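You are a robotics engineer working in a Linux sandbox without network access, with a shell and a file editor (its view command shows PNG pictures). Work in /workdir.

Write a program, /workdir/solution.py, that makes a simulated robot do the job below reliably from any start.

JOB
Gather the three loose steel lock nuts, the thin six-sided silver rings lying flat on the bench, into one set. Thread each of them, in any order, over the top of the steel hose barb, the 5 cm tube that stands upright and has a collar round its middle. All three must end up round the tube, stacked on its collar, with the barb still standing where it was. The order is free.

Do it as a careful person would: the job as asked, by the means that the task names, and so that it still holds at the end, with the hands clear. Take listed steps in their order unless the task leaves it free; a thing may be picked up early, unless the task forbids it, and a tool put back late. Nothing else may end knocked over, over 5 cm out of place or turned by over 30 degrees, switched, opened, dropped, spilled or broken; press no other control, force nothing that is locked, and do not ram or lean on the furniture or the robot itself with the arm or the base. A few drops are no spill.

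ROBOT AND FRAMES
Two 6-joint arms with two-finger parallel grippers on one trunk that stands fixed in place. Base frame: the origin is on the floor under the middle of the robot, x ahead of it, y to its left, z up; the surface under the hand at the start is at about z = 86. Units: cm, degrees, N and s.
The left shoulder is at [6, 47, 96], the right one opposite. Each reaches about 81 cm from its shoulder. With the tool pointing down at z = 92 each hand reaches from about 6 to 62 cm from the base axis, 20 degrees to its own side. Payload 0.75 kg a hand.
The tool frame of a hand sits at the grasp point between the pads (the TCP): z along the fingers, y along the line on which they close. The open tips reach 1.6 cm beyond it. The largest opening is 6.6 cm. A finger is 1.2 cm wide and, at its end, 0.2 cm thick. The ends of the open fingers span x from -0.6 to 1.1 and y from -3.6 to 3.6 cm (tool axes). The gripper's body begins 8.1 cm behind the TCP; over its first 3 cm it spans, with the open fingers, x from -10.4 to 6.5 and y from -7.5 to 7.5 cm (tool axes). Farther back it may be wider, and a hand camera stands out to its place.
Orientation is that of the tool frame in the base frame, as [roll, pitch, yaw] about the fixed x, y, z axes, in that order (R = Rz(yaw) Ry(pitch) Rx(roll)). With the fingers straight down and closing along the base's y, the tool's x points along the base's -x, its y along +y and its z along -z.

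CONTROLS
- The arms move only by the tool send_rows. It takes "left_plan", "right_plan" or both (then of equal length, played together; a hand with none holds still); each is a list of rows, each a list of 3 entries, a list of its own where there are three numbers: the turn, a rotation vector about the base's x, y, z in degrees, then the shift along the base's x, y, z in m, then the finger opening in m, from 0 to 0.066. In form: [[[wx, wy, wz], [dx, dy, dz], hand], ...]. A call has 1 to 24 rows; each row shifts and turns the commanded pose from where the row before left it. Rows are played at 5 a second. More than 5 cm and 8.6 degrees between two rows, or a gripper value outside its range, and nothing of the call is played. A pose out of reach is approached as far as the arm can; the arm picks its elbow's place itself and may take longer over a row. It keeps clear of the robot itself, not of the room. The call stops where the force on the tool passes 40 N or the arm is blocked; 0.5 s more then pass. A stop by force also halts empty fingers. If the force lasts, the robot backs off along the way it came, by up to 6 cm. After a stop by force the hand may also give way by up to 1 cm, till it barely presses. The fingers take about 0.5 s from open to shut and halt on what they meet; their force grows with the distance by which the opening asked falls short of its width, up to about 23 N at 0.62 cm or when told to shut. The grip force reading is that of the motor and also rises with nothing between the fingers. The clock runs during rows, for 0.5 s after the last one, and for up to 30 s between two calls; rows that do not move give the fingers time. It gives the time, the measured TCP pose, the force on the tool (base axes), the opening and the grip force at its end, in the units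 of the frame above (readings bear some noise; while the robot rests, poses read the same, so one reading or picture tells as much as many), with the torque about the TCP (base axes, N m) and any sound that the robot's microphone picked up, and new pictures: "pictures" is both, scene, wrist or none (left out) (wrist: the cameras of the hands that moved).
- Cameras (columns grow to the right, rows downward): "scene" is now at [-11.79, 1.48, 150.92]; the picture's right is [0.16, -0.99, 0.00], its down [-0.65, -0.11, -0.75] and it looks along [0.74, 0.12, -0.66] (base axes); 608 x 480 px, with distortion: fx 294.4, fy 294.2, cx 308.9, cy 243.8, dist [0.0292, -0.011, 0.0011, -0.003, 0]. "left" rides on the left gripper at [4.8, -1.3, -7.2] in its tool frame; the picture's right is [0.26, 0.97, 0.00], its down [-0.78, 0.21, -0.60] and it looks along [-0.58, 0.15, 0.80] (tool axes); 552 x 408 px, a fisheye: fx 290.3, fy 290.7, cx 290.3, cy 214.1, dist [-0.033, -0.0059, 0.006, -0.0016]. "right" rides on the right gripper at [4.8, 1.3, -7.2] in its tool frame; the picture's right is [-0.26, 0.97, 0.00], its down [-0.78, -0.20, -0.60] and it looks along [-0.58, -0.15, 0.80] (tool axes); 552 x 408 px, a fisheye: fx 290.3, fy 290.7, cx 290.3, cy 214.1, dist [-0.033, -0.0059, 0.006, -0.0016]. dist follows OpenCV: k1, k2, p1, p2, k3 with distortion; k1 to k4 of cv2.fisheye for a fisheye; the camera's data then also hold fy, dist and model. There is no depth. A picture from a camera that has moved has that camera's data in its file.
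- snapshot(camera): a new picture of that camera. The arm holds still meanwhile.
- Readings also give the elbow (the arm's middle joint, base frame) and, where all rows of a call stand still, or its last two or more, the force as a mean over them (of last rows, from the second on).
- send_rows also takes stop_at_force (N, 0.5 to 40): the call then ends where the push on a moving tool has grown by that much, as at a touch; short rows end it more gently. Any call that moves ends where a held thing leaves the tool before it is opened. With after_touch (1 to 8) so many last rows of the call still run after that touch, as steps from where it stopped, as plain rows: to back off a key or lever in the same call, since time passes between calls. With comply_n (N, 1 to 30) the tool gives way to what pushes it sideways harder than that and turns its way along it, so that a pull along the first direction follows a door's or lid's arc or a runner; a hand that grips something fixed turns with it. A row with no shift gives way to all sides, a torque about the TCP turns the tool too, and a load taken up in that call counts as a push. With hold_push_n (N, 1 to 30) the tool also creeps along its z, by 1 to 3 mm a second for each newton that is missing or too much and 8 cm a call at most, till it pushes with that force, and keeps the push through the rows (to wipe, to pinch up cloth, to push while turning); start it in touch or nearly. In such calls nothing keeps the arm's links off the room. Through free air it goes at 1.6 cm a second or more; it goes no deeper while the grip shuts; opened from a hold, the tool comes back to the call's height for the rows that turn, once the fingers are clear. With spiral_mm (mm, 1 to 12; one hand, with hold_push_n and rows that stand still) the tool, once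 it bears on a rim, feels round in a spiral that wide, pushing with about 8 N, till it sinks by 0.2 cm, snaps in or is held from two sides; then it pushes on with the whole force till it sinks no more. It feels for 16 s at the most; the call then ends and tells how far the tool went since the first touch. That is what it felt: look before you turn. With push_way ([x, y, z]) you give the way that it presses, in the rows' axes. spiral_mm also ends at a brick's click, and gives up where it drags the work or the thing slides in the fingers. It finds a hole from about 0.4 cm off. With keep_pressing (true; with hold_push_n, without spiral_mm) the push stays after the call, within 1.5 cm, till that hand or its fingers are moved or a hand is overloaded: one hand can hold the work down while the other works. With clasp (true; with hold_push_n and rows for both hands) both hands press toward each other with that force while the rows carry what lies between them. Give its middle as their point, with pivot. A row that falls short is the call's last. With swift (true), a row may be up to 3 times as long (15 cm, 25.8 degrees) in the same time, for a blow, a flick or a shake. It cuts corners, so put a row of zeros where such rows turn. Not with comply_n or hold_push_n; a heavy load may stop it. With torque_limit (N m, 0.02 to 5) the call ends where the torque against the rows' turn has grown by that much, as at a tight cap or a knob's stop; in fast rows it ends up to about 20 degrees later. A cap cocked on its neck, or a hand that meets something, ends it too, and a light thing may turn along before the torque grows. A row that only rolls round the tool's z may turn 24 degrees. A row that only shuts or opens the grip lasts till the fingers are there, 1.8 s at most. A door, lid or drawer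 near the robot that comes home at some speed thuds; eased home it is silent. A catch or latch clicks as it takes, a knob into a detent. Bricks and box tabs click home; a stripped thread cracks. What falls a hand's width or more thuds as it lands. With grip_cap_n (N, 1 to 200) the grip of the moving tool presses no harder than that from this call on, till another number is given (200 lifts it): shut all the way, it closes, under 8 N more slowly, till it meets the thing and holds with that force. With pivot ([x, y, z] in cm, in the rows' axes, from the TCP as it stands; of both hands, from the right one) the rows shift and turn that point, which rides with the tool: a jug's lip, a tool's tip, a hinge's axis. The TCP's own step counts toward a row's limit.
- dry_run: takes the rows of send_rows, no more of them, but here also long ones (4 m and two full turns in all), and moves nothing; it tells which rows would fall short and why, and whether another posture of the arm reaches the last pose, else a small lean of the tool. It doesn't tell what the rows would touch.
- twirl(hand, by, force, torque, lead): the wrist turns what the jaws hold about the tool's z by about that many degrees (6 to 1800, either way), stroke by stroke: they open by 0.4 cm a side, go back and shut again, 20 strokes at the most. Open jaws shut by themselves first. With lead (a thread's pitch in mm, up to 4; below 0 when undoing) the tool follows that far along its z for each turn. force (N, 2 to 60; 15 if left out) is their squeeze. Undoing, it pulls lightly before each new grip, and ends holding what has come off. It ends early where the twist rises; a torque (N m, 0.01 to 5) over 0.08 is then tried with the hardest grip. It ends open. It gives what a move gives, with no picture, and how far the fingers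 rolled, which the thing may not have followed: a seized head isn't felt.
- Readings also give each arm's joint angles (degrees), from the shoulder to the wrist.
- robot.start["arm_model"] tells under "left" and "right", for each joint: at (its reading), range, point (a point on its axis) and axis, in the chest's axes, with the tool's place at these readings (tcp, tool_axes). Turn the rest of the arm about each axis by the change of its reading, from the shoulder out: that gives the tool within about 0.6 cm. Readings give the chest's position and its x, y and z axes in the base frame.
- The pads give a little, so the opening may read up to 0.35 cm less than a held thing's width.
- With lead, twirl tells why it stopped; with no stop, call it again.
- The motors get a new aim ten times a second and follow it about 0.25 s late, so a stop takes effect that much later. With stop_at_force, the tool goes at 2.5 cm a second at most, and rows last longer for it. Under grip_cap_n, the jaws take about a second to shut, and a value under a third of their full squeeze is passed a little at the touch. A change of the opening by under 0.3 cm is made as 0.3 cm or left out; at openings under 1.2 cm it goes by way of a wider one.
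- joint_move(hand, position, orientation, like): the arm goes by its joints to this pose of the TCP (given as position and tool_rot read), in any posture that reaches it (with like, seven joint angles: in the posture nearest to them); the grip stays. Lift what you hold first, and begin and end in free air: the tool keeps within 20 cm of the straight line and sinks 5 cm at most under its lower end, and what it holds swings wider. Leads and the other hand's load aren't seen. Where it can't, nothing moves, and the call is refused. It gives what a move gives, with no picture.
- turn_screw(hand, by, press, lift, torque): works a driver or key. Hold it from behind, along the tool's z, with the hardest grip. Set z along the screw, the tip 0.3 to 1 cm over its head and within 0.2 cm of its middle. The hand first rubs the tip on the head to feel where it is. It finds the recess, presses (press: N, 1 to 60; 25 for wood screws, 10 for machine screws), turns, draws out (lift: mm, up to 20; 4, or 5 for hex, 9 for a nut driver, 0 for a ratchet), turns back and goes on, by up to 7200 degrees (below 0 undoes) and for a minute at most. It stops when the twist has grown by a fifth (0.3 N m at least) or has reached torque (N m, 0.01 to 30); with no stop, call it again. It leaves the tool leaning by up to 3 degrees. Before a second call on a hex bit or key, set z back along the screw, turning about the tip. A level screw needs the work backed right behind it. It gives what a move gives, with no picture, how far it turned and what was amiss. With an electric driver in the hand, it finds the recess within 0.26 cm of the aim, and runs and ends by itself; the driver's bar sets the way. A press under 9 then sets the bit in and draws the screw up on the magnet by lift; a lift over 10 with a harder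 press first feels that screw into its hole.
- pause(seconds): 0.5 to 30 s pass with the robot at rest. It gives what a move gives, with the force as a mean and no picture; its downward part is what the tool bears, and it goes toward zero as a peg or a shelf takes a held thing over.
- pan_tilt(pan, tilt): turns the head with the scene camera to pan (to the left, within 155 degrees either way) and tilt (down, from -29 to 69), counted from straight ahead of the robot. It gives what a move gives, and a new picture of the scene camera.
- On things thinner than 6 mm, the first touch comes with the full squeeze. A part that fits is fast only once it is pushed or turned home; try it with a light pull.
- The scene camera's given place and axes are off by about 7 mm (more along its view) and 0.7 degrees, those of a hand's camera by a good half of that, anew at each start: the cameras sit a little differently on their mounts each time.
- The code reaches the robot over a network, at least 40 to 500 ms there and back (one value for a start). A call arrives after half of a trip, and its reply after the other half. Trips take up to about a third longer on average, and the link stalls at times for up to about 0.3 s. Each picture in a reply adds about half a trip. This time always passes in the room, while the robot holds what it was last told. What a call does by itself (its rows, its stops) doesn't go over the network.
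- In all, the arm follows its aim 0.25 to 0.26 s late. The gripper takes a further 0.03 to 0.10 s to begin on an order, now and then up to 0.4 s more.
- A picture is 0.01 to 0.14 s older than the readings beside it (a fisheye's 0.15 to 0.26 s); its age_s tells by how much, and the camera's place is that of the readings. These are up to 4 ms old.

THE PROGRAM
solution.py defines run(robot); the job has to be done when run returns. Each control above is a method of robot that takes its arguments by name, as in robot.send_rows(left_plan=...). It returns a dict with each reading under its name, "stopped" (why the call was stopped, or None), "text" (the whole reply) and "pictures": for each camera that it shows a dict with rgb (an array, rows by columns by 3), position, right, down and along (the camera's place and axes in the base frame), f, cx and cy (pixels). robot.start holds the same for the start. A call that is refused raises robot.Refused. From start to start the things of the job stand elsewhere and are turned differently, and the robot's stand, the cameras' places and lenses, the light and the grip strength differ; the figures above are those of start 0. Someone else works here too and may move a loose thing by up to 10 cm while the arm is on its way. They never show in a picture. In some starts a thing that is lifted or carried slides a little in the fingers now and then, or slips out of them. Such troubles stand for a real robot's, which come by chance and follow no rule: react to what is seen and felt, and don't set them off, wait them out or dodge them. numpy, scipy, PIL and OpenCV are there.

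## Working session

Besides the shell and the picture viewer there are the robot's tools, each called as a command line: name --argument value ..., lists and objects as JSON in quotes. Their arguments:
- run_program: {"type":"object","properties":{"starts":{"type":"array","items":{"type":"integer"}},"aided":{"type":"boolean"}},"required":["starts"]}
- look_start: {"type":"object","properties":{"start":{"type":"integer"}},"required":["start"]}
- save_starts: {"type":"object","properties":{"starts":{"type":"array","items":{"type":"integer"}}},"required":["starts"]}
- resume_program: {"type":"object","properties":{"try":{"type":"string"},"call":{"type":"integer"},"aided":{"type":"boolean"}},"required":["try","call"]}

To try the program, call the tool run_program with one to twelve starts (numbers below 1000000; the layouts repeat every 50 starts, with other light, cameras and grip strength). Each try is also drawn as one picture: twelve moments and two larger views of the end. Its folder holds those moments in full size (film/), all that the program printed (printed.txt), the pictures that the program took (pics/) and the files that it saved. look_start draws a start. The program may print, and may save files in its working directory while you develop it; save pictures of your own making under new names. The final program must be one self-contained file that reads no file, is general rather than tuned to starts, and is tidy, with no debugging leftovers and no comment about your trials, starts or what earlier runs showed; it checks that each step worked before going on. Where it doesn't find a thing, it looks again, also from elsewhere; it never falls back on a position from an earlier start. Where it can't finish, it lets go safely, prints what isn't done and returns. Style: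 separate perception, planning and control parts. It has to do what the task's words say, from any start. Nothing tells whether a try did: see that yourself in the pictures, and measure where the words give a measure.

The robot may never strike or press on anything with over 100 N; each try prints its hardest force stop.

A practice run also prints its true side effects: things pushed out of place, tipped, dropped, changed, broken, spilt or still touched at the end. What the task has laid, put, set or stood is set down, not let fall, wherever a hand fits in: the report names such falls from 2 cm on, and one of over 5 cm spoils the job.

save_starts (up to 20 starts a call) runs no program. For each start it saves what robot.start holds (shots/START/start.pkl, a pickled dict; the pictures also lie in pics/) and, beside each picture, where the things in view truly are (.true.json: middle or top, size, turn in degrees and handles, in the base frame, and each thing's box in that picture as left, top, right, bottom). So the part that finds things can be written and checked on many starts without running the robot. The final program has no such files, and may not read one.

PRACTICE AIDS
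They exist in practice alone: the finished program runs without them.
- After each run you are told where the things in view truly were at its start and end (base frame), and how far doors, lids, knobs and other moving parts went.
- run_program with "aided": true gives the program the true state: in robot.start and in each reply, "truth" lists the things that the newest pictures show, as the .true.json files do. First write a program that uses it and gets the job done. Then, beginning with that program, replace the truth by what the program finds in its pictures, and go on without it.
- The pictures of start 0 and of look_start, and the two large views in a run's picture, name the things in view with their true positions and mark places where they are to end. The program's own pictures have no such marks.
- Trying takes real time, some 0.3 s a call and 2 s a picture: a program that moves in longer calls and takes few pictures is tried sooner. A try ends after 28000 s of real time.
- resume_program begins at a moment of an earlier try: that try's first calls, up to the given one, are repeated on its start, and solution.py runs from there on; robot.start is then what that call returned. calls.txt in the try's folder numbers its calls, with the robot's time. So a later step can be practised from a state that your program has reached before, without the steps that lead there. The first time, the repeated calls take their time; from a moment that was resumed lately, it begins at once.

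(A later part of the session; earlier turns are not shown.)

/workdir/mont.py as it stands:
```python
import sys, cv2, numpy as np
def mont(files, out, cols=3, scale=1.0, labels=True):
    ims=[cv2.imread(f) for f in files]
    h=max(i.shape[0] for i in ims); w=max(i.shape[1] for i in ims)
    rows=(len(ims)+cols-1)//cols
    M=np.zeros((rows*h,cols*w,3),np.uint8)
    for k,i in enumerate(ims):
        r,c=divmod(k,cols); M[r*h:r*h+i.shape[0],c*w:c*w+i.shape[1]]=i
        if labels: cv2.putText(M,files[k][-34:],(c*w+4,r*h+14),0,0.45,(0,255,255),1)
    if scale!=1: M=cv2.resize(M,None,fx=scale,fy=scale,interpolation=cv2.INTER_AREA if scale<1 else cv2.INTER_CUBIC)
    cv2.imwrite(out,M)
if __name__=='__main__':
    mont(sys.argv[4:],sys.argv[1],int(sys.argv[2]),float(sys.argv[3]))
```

View /workdir/v/a.png

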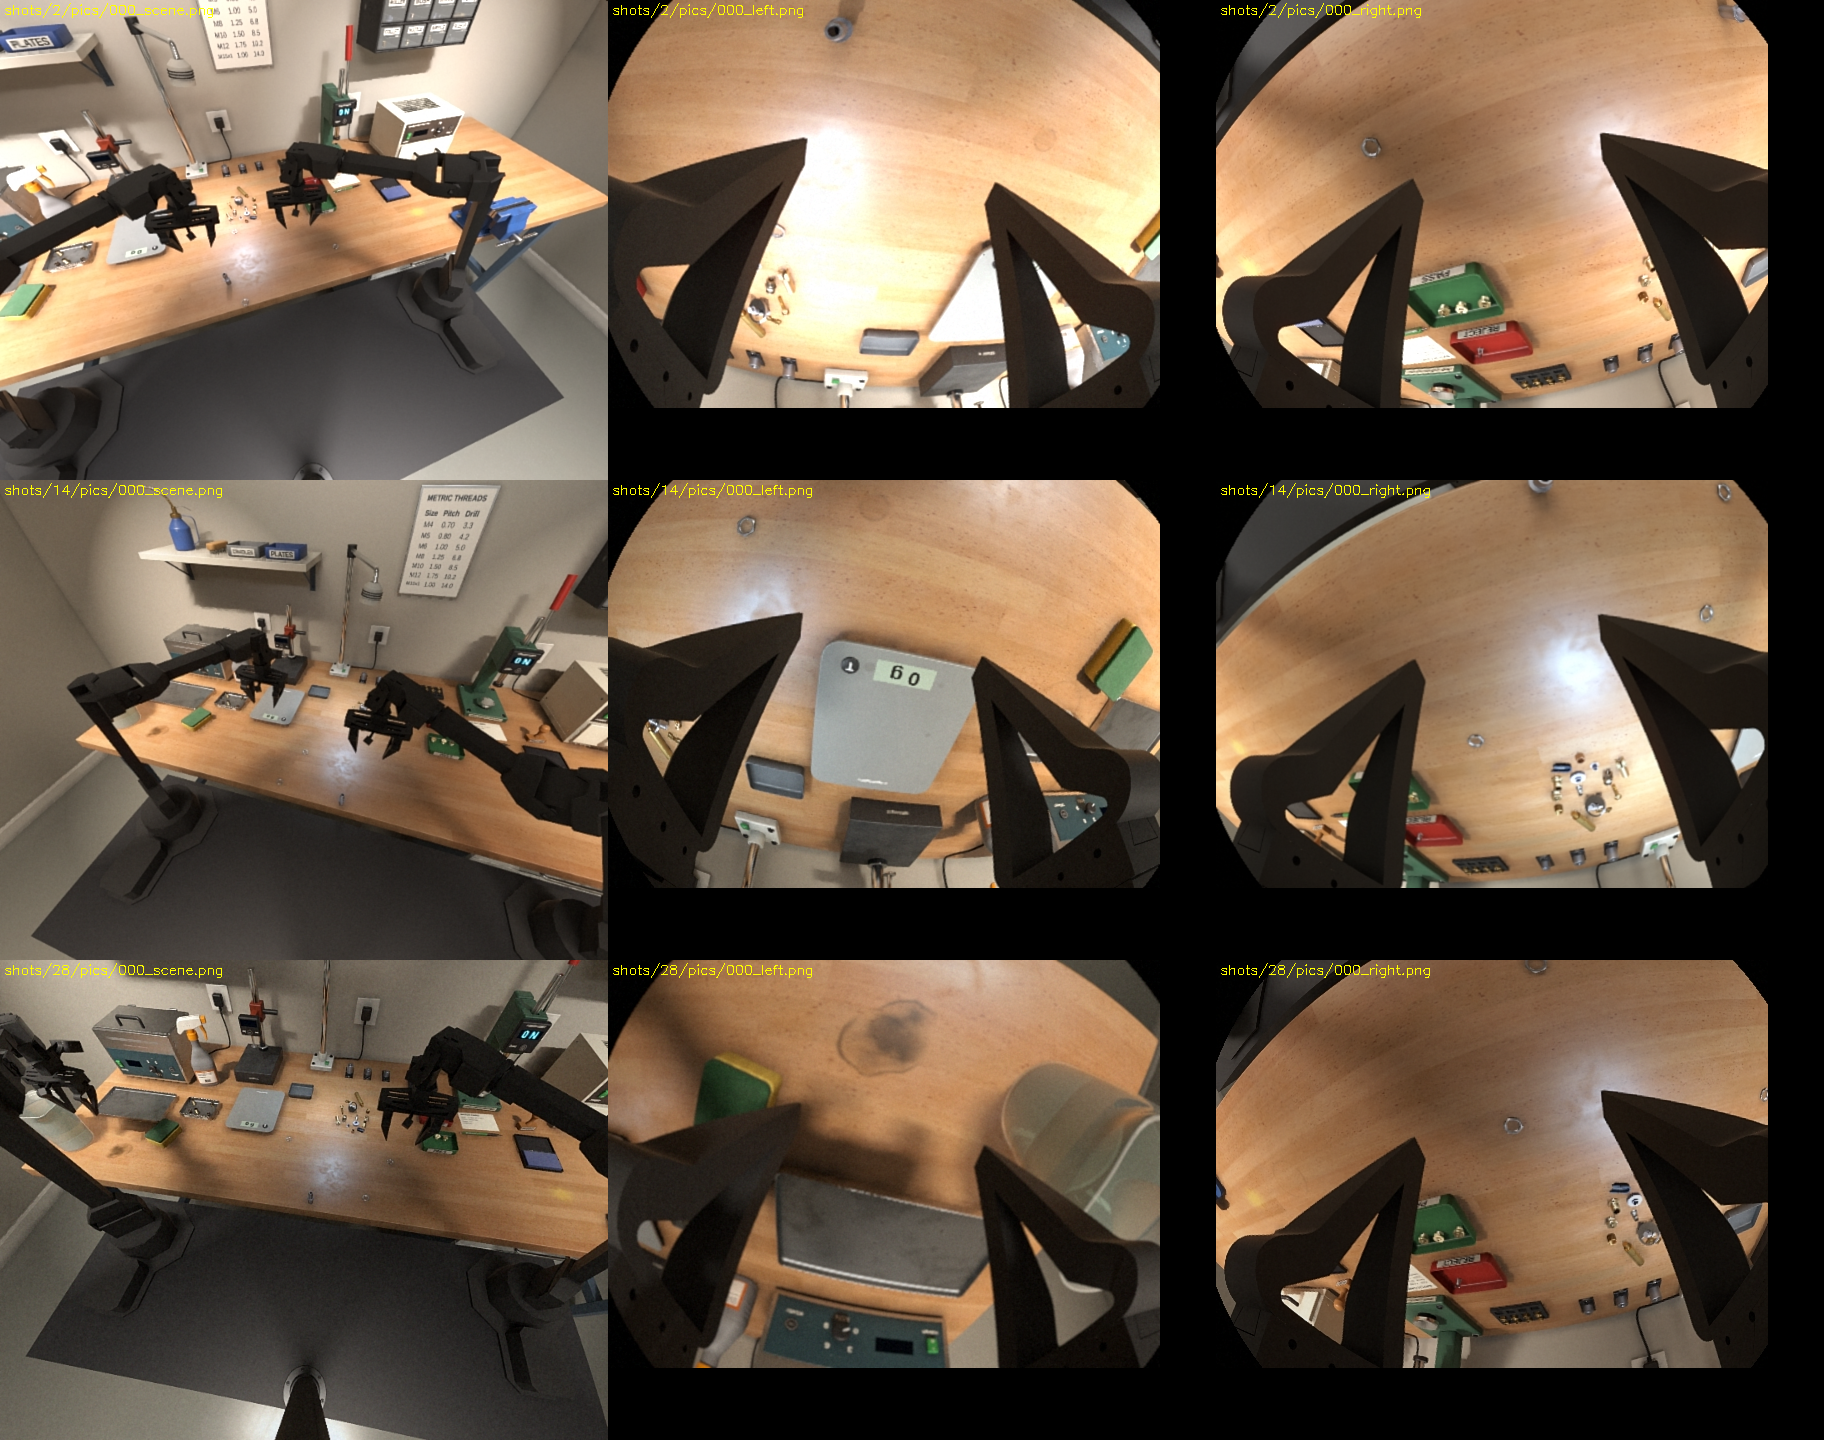

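```bash
cd /workdir; cat > solution.py <<'E'
import numpy as np, pickle
from scipy.spatial.transform import Rotation as Rot
LOG=[]
def rot(r): return Rot.from_euler('xyz',r,degrees=True)
def run(robot):
    st={'r':robot.start}
    def log(tag,r):
        st['r']=r; LOG.append((tag,r))
        h='right'
        print(tag,r['t'],r[h+'_position'],r[h+'_tool_rot'],r[h+'_ft_force'],r[h+'_width'],r[h+'_finger_force'],r['stopped'])
    def move(h,p,R,w,pics=None,tag='',**kw):
        r=st['r']
        p0=np.array(r[h+'_position']); R0=rot(r[h+'_tool_rot'])
        d=np.array(p)-p0; rv=(R*R0.inv()).as_rotvec(degrees=True)
        n=int(max(1,np.ceil(np.linalg.norm(d)/2.5),np.ceil(np.linalg.norm(rv)/6)))
        rows=[[list(rv/n),list(d/n/100),w]]*n+[[[0,0,0],[0,0,0],w]]*2
        a={h+'_plan':rows}
        if pics: a['pictures']=pics
        log(f'{tag} goal {np.round(p,2)}',robot.send_rows(**a,**kw))
    T=robot.start['truth']
    print(type(T), T if not isinstance(T,list) else T[:2])
    print(robot.start.keys())
    barb=np.array([45.6,-9.4,91.1]); nut=np.array([39.5,1.6,86.2])
    D=rot([180,0,180])
    h='right'
    move(h,barb+[0,0,8],D,0.066,'wrist')
    print(st['r']['text'])
    move(h,barb+[0,0,8],D,0.066,'wrist')
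    move(h,barb+[0,0,4],D,0.066,'wrist')
    move(h,barb+[0,0,1],D,0.066,'wrist')
    move(h,barb+[0,0,-1],D,0.066,'wrist')
    move(h,barb+[0,0,5],D,0.066,'wrist')
    for w in [0.04,0.03,0.018,0.0]:
        move(h,barb+[0,0,5],D,w,'wrist')
    move(h,barb+[0,0,5],D,0.066)
    # small steps
    for ax in range(3):
        for s in [1]*5+[-1]*8:
            d=[0,0,0]; d[ax]=s*0.001
            log(f'step {ax} {s}',robot.send_rows(right_plan=[[[0,0,0],d,0.066]]))
    move(h,[nut[0],nut[1],96],D,0.066,'wrist')
    move(h,nut+[0,0,5],D,0.04,'wrist')
    move(h,nut+[0,0,3],D,0.04,'wrist')
    move(h,[nut[0],nut[1],98],D,0.066)
    S=Rot.from_euler('y',-40,degrees=True)*D
    move(h,barb+[-1,0,4],S,0.066,'wrist')
    move(h,barb+[-1,0,0],S,0.066,'both')
    move(h,barb+[-1,0,8],S,0.066,'both')
    pickle.dump(LOG,open('log.pkl','wb'))
E
```

```text
(no output)
```

run_program --starts '[0]' --aided true

```text
start 0: the program ran to its end; ended at 65 s after 57 calls; force stops 0; side effects: none; picture: runs/003_start0/film.png
truly, at the start (base frame, cm): steel lock nut middle [30.7, 18.0, 86.2], turned 82.0 degrees; steel hose barb middle [45.6, -9.4, 88.6], turned -124.0 degrees; steel lock nut middle [43.5, -12.1, 86.2], turned 152.0 degrees; steel lock nut middle [39.5, 1.6, 86.2], turned -170.0 degrees; bronze bush middle [58.3, 1.0, 86.5], turned -90.0 degrees; blue plastic cradle middle [59.4, -1.6, 86.4], turned -113.0 degrees; threaded brass nipple middle [62.1, -2.7, 86.9], turned 178.0 degrees; brass nozzle middle [59.8, -24.1, 87.1], turned 164.0 degrees; green tray for passed parts middle [57.5, -27.5, 87.1], turned -90.0 degrees; white flanged bearing middle [60.9, 2.9, 86.4], turned -90.0 degrees; white plastic roller middle [62.4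, 0.3, 86.5], turned -68.0 degrees; brass nozzle middle [59.8, -27.4, 87.1], turned -42.0 degrees; brass nozzle middle [65.6, -3.4, 86.7], turned -171.0 degrees; brass nozzle middle [59.7, -29.9, 87.1], turned 90.0 degrees; threaded nickel sleeve middle [65.3, 0.2, 86.7], turned -174.0 degrees; nickel pipe union middle [63.8, 4.6, 86.7], turned 173.0 degrees
truly, at the end (base frame, cm): steel lock nut middle [30.7, 18.0, 86.2], turned 82.0 degrees; steel hose barb middle [45.6, -9.4, 88.6], turned -124.0 degrees; steel lock nut middle [43.5, -12.1, 86.2], turned 152.0 degrees; steel lock nut middle [39.5, 1.6, 86.2], turned -170.0 degrees; blue plastic cradle middle [59.4, -1.6, 86.4], turned -113.0 degrees; bronze bush middle [58.3, 1.0, 86.5], turned -90.0 degrees; threaded brass nipple middle [62.1, -2.7, 86.9], turned 178.0 degrees; white plastic roller middle [62.4, 0.3, 86.5], turned -68.0 degrees; brass nozzle middle [59.8, -24.1, 87.1], turned 164.0 degrees; white flanged bearing middle [60.9, 2.9, 86.4], turned -90.0 degrees; brass nozzle middle [65.6, -3.4, 86.7], turned -171.0 degrees; green tray for passed parts middle [57.5, -27.5, 87.1], turned -90.0 degrees; threaded nickel sleeve middle [65.3, 0.2, 86.7], turned -174.0 degrees; brass nozzle middle [59.8, -27.4, 87.1], turned -42.0 degrees; nickel pipe union middle [63.8, 4.6, 86.7], turned 173.0 degrees; brass fork contact middle [62.5, 6.8, 86.6], turned -166.0 degrees
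5.3 [45.22, -8.98, 96.72] [179.6, 0.4, -179.9] [17.1, 16.7, 5.7] 6.56 0.1 None
step 1 -1 36.2 [45.19, -9.01, 96.61] [179.6, 0.3, -179.9] [18.0, 18.6, 6.3] 6.56 0.1 None
step 1 -1 37.1 [45.16, -9.04, 96.47] [179.7, 0.2, -179.9] [19.7, 19.0, 5.3] 6.56 0.1 None
step 1 -1 38.0 [45.12, -9.18, 96.13] [180.0, 0.0, 180.0] [21.2, 22.6, 6.1] 6.56 0.0 None
step 1 -1 39.0 [45.17, -9.33, 96.01] [180.0, -0.1, -179.9] [22.3, 22.2, 4.8] 6.56 0.0 None
step 1 -1 39.9 [45.13, -9.38, 96.03] [180.0, 0.0, 180.0] [21.9, 22.8, 5.0] 6.56 0.1 None
step 1 -1 40.9 [45.18, -9.48, 96.01] [180.0, 0.0, -179.9] [22.8, 21.7, 5.0] 6.56 0.1 None
step 2 1 41.8 [45.16, -9.5, 96.02] [180.0, 0.0, -179.9] [-1.7, -0.1, -6.5] 6.56 0.0 None
step 2 1 42.8 [45.18, -9.49, 96.2] [180.0, 0.0, -179.9] [-3.3, -2.5, -7.5] 6.56 0.1 None
step 2 1 43.7 [45.2, -9.51, 96.37] [180.0, 0.0, -179.9] [-4.1, -3.8, -8.2] 6.56 0.0 None
step 2 1 44.6 [45.18, -9.51, 96.58] [179.9, 0.0, 180.0] [-4.6, -4.9, -7.1] 6.56 0.0 None
step 2 1 45.5 [45.18, -9.53, 96.7] [179.9, 0.1, 180.0] [-6.3, -4.8, -7.6] 6.56 0.1 None
step 2 -1 46.4 [45.19, -9.53, 96.75] [179.9, 0.1, 180.0] [-4.1, -3.6, -7.1] 6.56 0.1 None
step 2 -1 47.3 [45.18, -9.51, 96.77] [179.9, 0.1, 180.0] [5.6, 6.4, -2.2] 6.56 0.0 None
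step 2 -1 48.2 [45.19, -9.51, 96.79] [179.8, 0.2, 180.0] [10.9, 10.8, 1.2] 6.56 0.1 None
step 2 -1 49.1 [45.25, -9.44, 96.77] [179.6, 0.4, -180.0] [17.2, 17.3, 5.8] 6.56 0.0 None
step 2 -1 50.0 [45.26, -9.49, 96.49] [179.7, 0.3, -179.9] [18.4, 18.3, 6.4] 6.56 0.0 None
step 2 -1 50.9 [45.26, -9.5, 96.48] [179.7, 0.3, -180.0] [17.3, 18.2, 5.0] 6.56 0.0 None
step 2 -1 51.8 [45.28, -9.48, 96.33] [179.7, 0.3, -180.0] [18.7, 17.8, 5.8] 6.56 0.1 None
step 2 -1 52.7 [45.29, -9.47, 96.31] [179.6, 0.4, -180.0] [17.6, 17.0, 6.1] 6.56 0.1 None
 goal [39.5  1.6 96. ] 54.2 [41.19, -1.94, 97.24] [179.0, 1.3, -179.6] [-11.2, -15.9, -4.2] 6.56 0.1 None
 goal [39.5  1.6 91.2] 55.6 [39.89, 0.38, 93.07] [179.9, 0.6, 179.9] [-6.4, -9.1, -0.5] 3.96 0.1 None
 goal [39.5  1.6 89.2] 57.2 [39.66, 1.57, 89.76] [179.5, 0.2, 179.9] [2.3, 2.4, 5.2] 3.96 0.1 None
 goal [39.5  1.6 98. ] 58.8 [39.4, 1.33, 90.33] [-180.0, -0.2, -180.0] [-8.1, -12.4, -0.6] 6.56 0.1 None
 goal [44.6 -9.4 95.1] 61.3 [44.39, -9.28, 93.71] [-178.4, 38.8, -178.4] [8.2, 11.7, -1.9] 6.56 0.0 None
 goal [44.6 -9.4 91.1] 63.0 [44.6, -9.51, 92.62] [178.7, 41.1, 178.8] [3.8, 7.0, 4.4] 6.56 0.0 None
 goal [44.6 -9.4 99.1] 64.9 [44.35, -9.49, 97.14] [-178.2, 38.9, -178.4] [-0.2, 0.0, -8.3] 6.56 0.0 None
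```

```bash
cd /workdir; ls runs/003_start0 runs/003_start0/pics; cut -c1-220 runs/003_start0/printed.txt | head -70
```

```text
runs/003_start0:
calls.txt
film
film.png
log.pkl
pics
printed.txt
solution.py

runs/003_start0/pics:
000_left.json
000_left.png
000_right.json
000_right.png
000_scene.json
000_scene.png
001_right.json
001_right.png
002_right.json
002_right.png
003_right.json
003_right.png
005_right.json
005_right.png
006_right.json
006_right.png
007_right.json
007_right.png
008_right.json
008_right.png
010_right.json
010_right.png
011_right.json
011_right.png
012_right.json
012_right.png
060_right.json
060_right.png
061_right.json
061_right.png
063_right.json
063_right.png
065_right.json
065_right.png
067_right.json
067_right.png
067_scene.json
067_scene.png
068_right.json
068_right.png
068_scene.json
068_scene.png
<class 'list'> [{'name': 'steel lock nut', 'centre': [30.7, 18.0, 86.2], 'size': [2.1, 1.8, 0.4], 'yaw': 82.0, 'tilt': 0, 'foot_top_z': [86.0, 86.4]}, {'name': 'steel hose barb', 'centre': [45.6, -9.4, 88.6], 'size': [1.
dict_keys(['stopped', 'text', 't', 'left_position', 'left_tool_rot', 'left_ft_force', 'left_wrist_torque', 'left_width', 'left_finger_force', 'left_joint angles', 'left_elbow', 'right_position', 'right_tool_rot', 'right_
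 goal [45.6 -9.4 99.1] 2.1 [45.5, -9.25, 99.27] [179.8, 0.1, -179.8] [-18.5, -16.9, -8.1] 6.6 0.1 None
t: 2.1
left_position: [32.66, 13.83, 105.75]
left_tool_rot: [179.4, -0.4, 179.9]
left_ft_force: [-2.6, 3.6, -2.2]
left_mean force: [-2.78, 3.4, -2.41]
left_wrist_torque: [-0.1, -0.14, 0.02]
left_width: 6.6
left_finger_force: 0.1
left_joint angles: [51.2, 13.7, 0.0, 72.5, 0.0, 94.5, 51.1]
left_elbow: [14.1, 37.02, 123.7]
right_position: [45.5, -9.25, 99.27]
right_tool_rot: [179.8, 0.1, -179.8]
right_ft_force: [-18.5, -16.9, -8.1]
right_mean force: [-18.58, -17.33, -7.62]
right_wrist_torque: [0.11, -0.29, -0.07]
right_width: 6.6
right_finger_force: 0.1
right_joint angles: [43.7, 44.0, 0.0, 34.8, 0.1, 100.9, 43.5]
right_elbow: [24.2, -29.7, 113.41]
right joints allow a turn about the tool's z of: [130.0, -210.0]
chest position: [-0.02, 0.01, 96.01]
chest axes: [[1.0, 0.0, 0.0], [0.0, 1.0, 0.0], [0.0, 0.0, 1.0]]
head pan, tilt: [9.4, 41.2]
 goal [45.6 -9.4 99.1] 3.5 [45.67, -9.38, 99.27] [179.8, 0.1, 179.9] [-11.5, -9.8, -3.3] 6.6 0.0 None
 goal [45.6 -9.4 95.1] 5.1 [45.52, -9.49, 93.54] [-178.9, -1.3, 179.8] [20.3, 18.7, 4.0] 6.6 0.0 None
 goal [45.6 -9.4 92.1] 6.5 [45.57, -9.46, 91.67] [-179.8, -0.4, -179.7] [11.3, 11.0, -3.4] 6.6 0.1 None
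 goal [45.6 -9.4 90.1] 7.9 [45.6, -9.53, 90.25] [-179.8, 0.2, 179.8] [19.3, 17.7, 1.1] 6.6 0.1 None
 goal [45.6 -9.4 96.1] 9.8 [45.66, -9.34, 96.23] [180.0, 0.2, 179.8] [-6.1, -4.6, -7.8] 6.6 0.1 None
 goal [45.6 -9.4 96.1] 11.2 [45.58, -9.24, 96.1] [179.7, -0.1, -179.8] [21.4, 20.5, 5.7] 4.0 0.1 None
 goal [45.6 -9.4 96.1] 12.6 [45.73, -9.49, 96.03] [-179.9, 0.1, -179.8] [16.5, 15.8, 2.6] 2.99 0.1 None
 goal [45.6 -9.4 96.1] 14.0 [45.71, -9.52, 96.05] [-179.9, 0.1, 179.7] [17.9, 15.6, 1.6] 1.8 0.0 None
 goal [45.6 -9.4 96.1] 15.4 [45.44, -9.45, 95.97] [179.9, -0.4, 179.9] [22.5, 21.4, 4.8] 0.0 18.0 None
 goal [45.6 -9.4 96.1] 16.9 [45.53, -9.32, 96.38] [179.7, 0.2, -179.8] [-6.2, -6.5, -8.0] 6.56 0.0 None
step 0 1 17.8 [45.54, -9.3, 96.44] [179.7, 0.2, -179.8] [-1.5, -1.2, -4.8] 6.56 0.0 None
step 0 1 18.7 [45.6, -9.25, 96.65] [179.5, 0.4, -179.8] [-8.8, -8.4, -7.9] 6.56 0.0 None
step 0 1 19.6 [45.65, -9.34, 96.75] [179.4, 0.5, -179.9] [-10.8, -9.7, -6.5] 6.56 0.0 None
step 0 1 20.5 [45.8, -9.3, 97.07] [179.2, 0.8, -179.9] [-13.0, -11.5, -8.6] 6.56 0.1 None
step 0 1 21.4 [45.87, -9.34, 97.22] [179.1, 0.9, -179.9] [-15.1, -13.6, -7.6] 6.56 0.1 None
step 0 -1 22.3 [45.9, -9.33, 97.34] [179.0, 1.0, -179.9] [-15.7, -14.7, -8.5] 6.56 0.1 None
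step 0 -1 23.3 [45.91, -9.32, 97.36] [179.0, 1.0, -179.9] [-5.8, -4.6, -3.4] 6.56 0.1 None
step 0 -1 24.3 [45.91, -9.32, 97.36] [179.0, 1.0, -179.9] [0.3, -0.7, -0.7] 6.56 0.0 None
step 0 -1 25.3 [45.81, -9.32, 97.2] [179.2, 0.8, -179.9] [14.7, 12.6, 6.1] 6.56 0.1 None
step 0 -1 26.2 [45.69, -9.33, 96.83] [179.4, 0.5, -179.8] [16.2, 15.5, 6.0] 6.56 0.2 None
step 0 -1 27.1 [45.56, -9.37, 96.5] [179.7, 0.3, -179.8] [18.7, 18.1, 5.9] 6.56 0.2 None
step 0 -1 28.1 [45.44, -9.37, 96.27] [179.9, 0.0, -179.8] [22.7, 19.9, 4.7] 6.56 0.1 None
step 0 -1 28.9 [45.4, -9.34, 96.21] [179.9, 0.1, -179.9] [21.0, 19.7, 5.3] 6.56 0.0 None
step 1 1 29.8 [45.32, -9.27, 96.16] [179.9, 0.0, -179.9] [17.4, 15.8, 2.9] 6.56 0.1 None
step 1 1 30.8 [45.27, -9.16, 96.29] [179.8, 0.2, -179.9] [-6.2, -6.3, -8.3] 6.56 0.1 None
step 1 1 31.6 [45.27, -9.14, 96.34] [179.8, 0.2, -179.9] [-5.7, -5.2, -7.4] 6.56 0.0 None
step 1 1 32.6 [45.25, -9.01, 96.55] [179.6, 0.4, -179.9] [-8.7, -10.1, -8.0] 6.56 0.3 None
step 1 1 33.5 [45.23, -8.97, 96.67] [179.5, 0.5, -179.9] [-9.2, -9.5, -8.4] 6.56 0.0 None
step 1 -1 34.4 [45.25, -8.94, 96.79] [179.4, 0.5, -179.9] [-1.6, -2.2, -3.9] 6.56 0.0 None
step 1 -1 35.3 [45.22, -8.98, 96.72] [179.6, 0.4, -179.9] [17.1, 16.7, 5.7] 6.56 0.1 None
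step 1 -1 36.2 [45.19, -9.01, 96.61] [179.6, 0.3, -179.9] [18.0, 18.6, 6.3] 6.56 0.1 None
step 1 -1 37.1 [45.16, -9.04, 96.47] [179.7, 0.2, -179.9] [19.7, 19.0, 5.3] 6.56 0.1 None
step 1 -1 38.0 [45.12, -9.18, 96.13] [180.0, 0.0, 180.0] [21.2, 22.6, 6.1] 6.56 0.0 None
step 1 -1 39.0 [45.17, -9.33, 96.01] [180.0, -0.1, -179.9] [22.3, 22.2, 4.8] 6.56 0.0 None
step 1 -1 39.9 [45.13, -9.38, 96.03] [180.0, 0.0, 180.0] [21.9, 22.8, 5.0] 6.56 0.1 None
step 1 -1 40.9 [45.18, -9.48, 96.01] [180.0, 0.0, -179.9] [22.8, 21.7, 5.0] 6.56 0.1 None
step 2 1 41.8 [45.16, -9.5, 96.02] [180.0, 0.0, -179.9] [-1.7, -0.1, -6.5] 6.56 0.0 None
step 2 1 42.8 [45.18, -9.49, 96.2] [180.0, 0.0, -179.9] [-3.3, -2.5, -7.5] 6.56 0.1 None
step 2 1 43.7 [45.2, -9.51, 96.37] [180.0, 0.0, -179.9] [-4.1, -3.8, -8.2] 6.56 0.0 None
step 2 1 44.6 [45.18, -9.51, 96.58] [179.9, 0.0, 180.0] [-4.6, -4.9, -7.1] 6.56 0.0 None
step 2 1 45.5 [45.18, -9.53, 96.7] [179.9, 0.1, 180.0] [-6.3, -4.8, -7.6] 6.56 0.1 None
step 2 -1 46.4 [45.19, -9.53, 96.75] [179.9, 0.1, 180.0] [-4.1, -3.6, -7.1] 6.56 0.1 None
step 2 -1 47.3 [45.18, -9.51, 96.77] [179.9, 0.1, 180.0] [5.6, 6.4, -2.2] 6.56 0.0 None
step 2 -1 48.2 [45.19, -9.51, 96.79] [179.8, 0.2, 180.0] [10.9, 10.8, 1.2] 6.56 0.1 None
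```

```bash
cd /workdir; P=runs/003_start0/pics; python3 mont.py v/a.png 3 1.2 $P/{001,003,005,006,011,012,061,063,067}_right.png; cat runs/003_start0/calls.txt | head -12
```

```text
1 2.1 s send_rows
2 3.5 s send_rows
3 5.1 s send_rows
4 6.5 s send_rows
5 7.9 s send_rows
6 9.8 s send_rows
7 11.2 s send_rows
8 12.6 s send_rows
9 14.0 s send_rows
10 15.4 s send_rows
11 16.9 s send_rows
12 17.8 s send_rows
```

View /workdir/v/a.png

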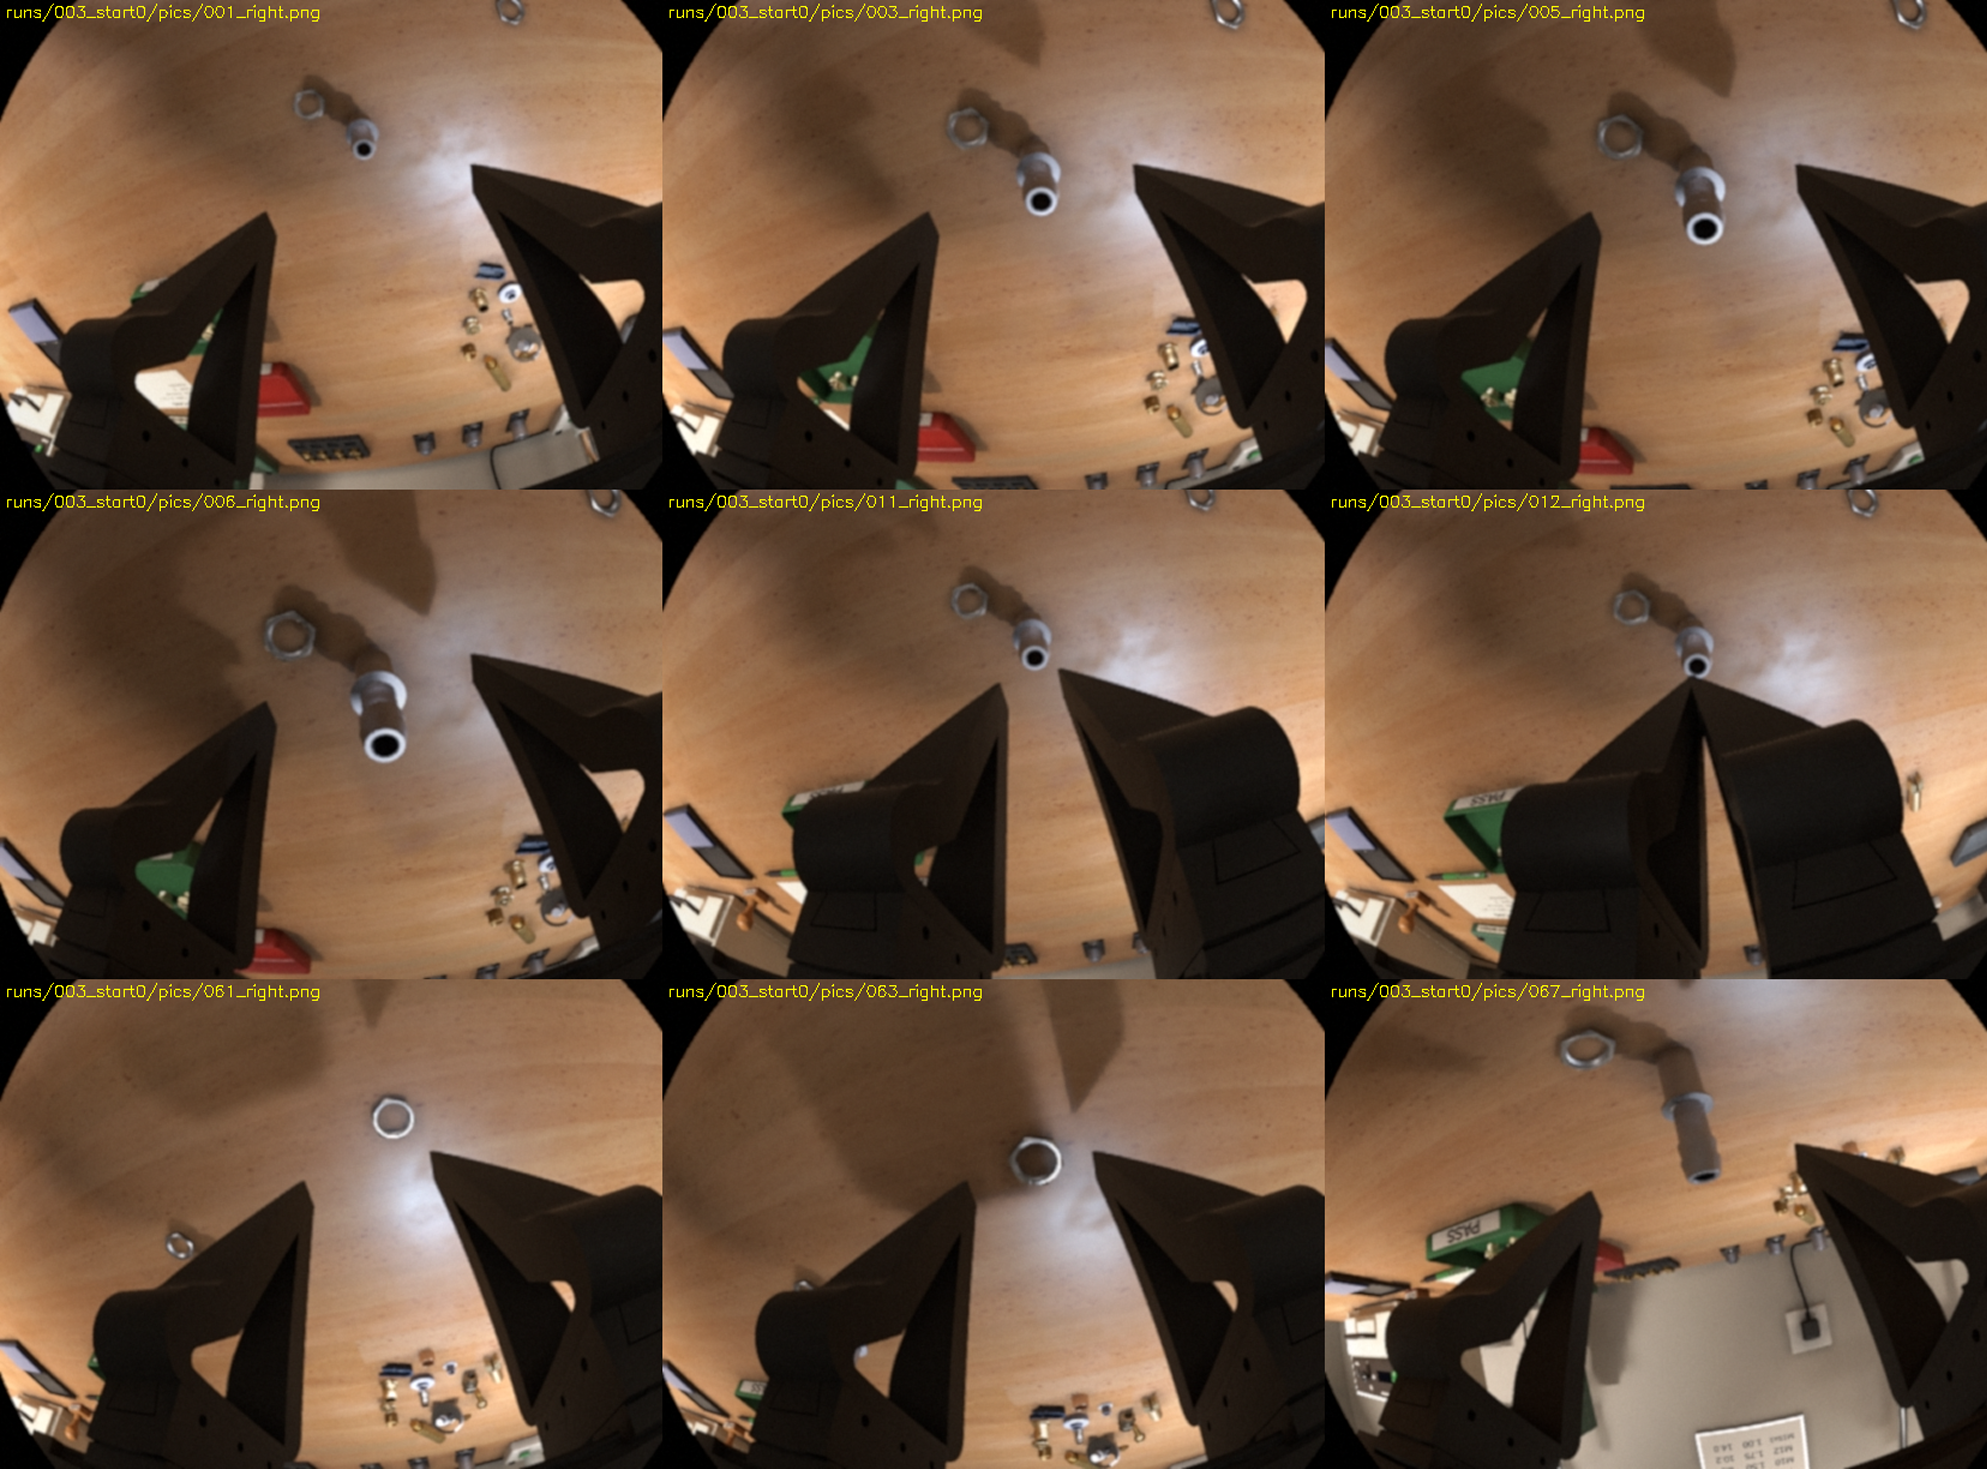

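```bash
cd /workdir; cat > crop.py <<'E'
import sys, cv2, numpy as np
def crop(im,u,v,r,s):
    M=np.float32([[s,0,-(u-r)*s+ (s-1)/2],[0,s,-(v-r)*s+(s-1)/2]])
    return cv2.warpAffine(im,M,(int(2*r*s),int(2*r*s)),flags=cv2.INTER_CUBIC)
if __name__=='__main__':
    out=sys.argv[1]; r=int(sys.argv[2]); s=int(sys.argv[3]); a=sys.argv[4:]
    cv2.imwrite(out,np.hstack([crop(cv2.imread(a[i]),float(a[i+1]),float(a[i+2]),r,s) for i in range(0,len(a),3)]))
E
P=runs/003_start0/pics; python3 crop.py v/a.png 70 6 $P/006_right.png 285 160 $P/067_right.png 270 100
```

```text
(no output)
```

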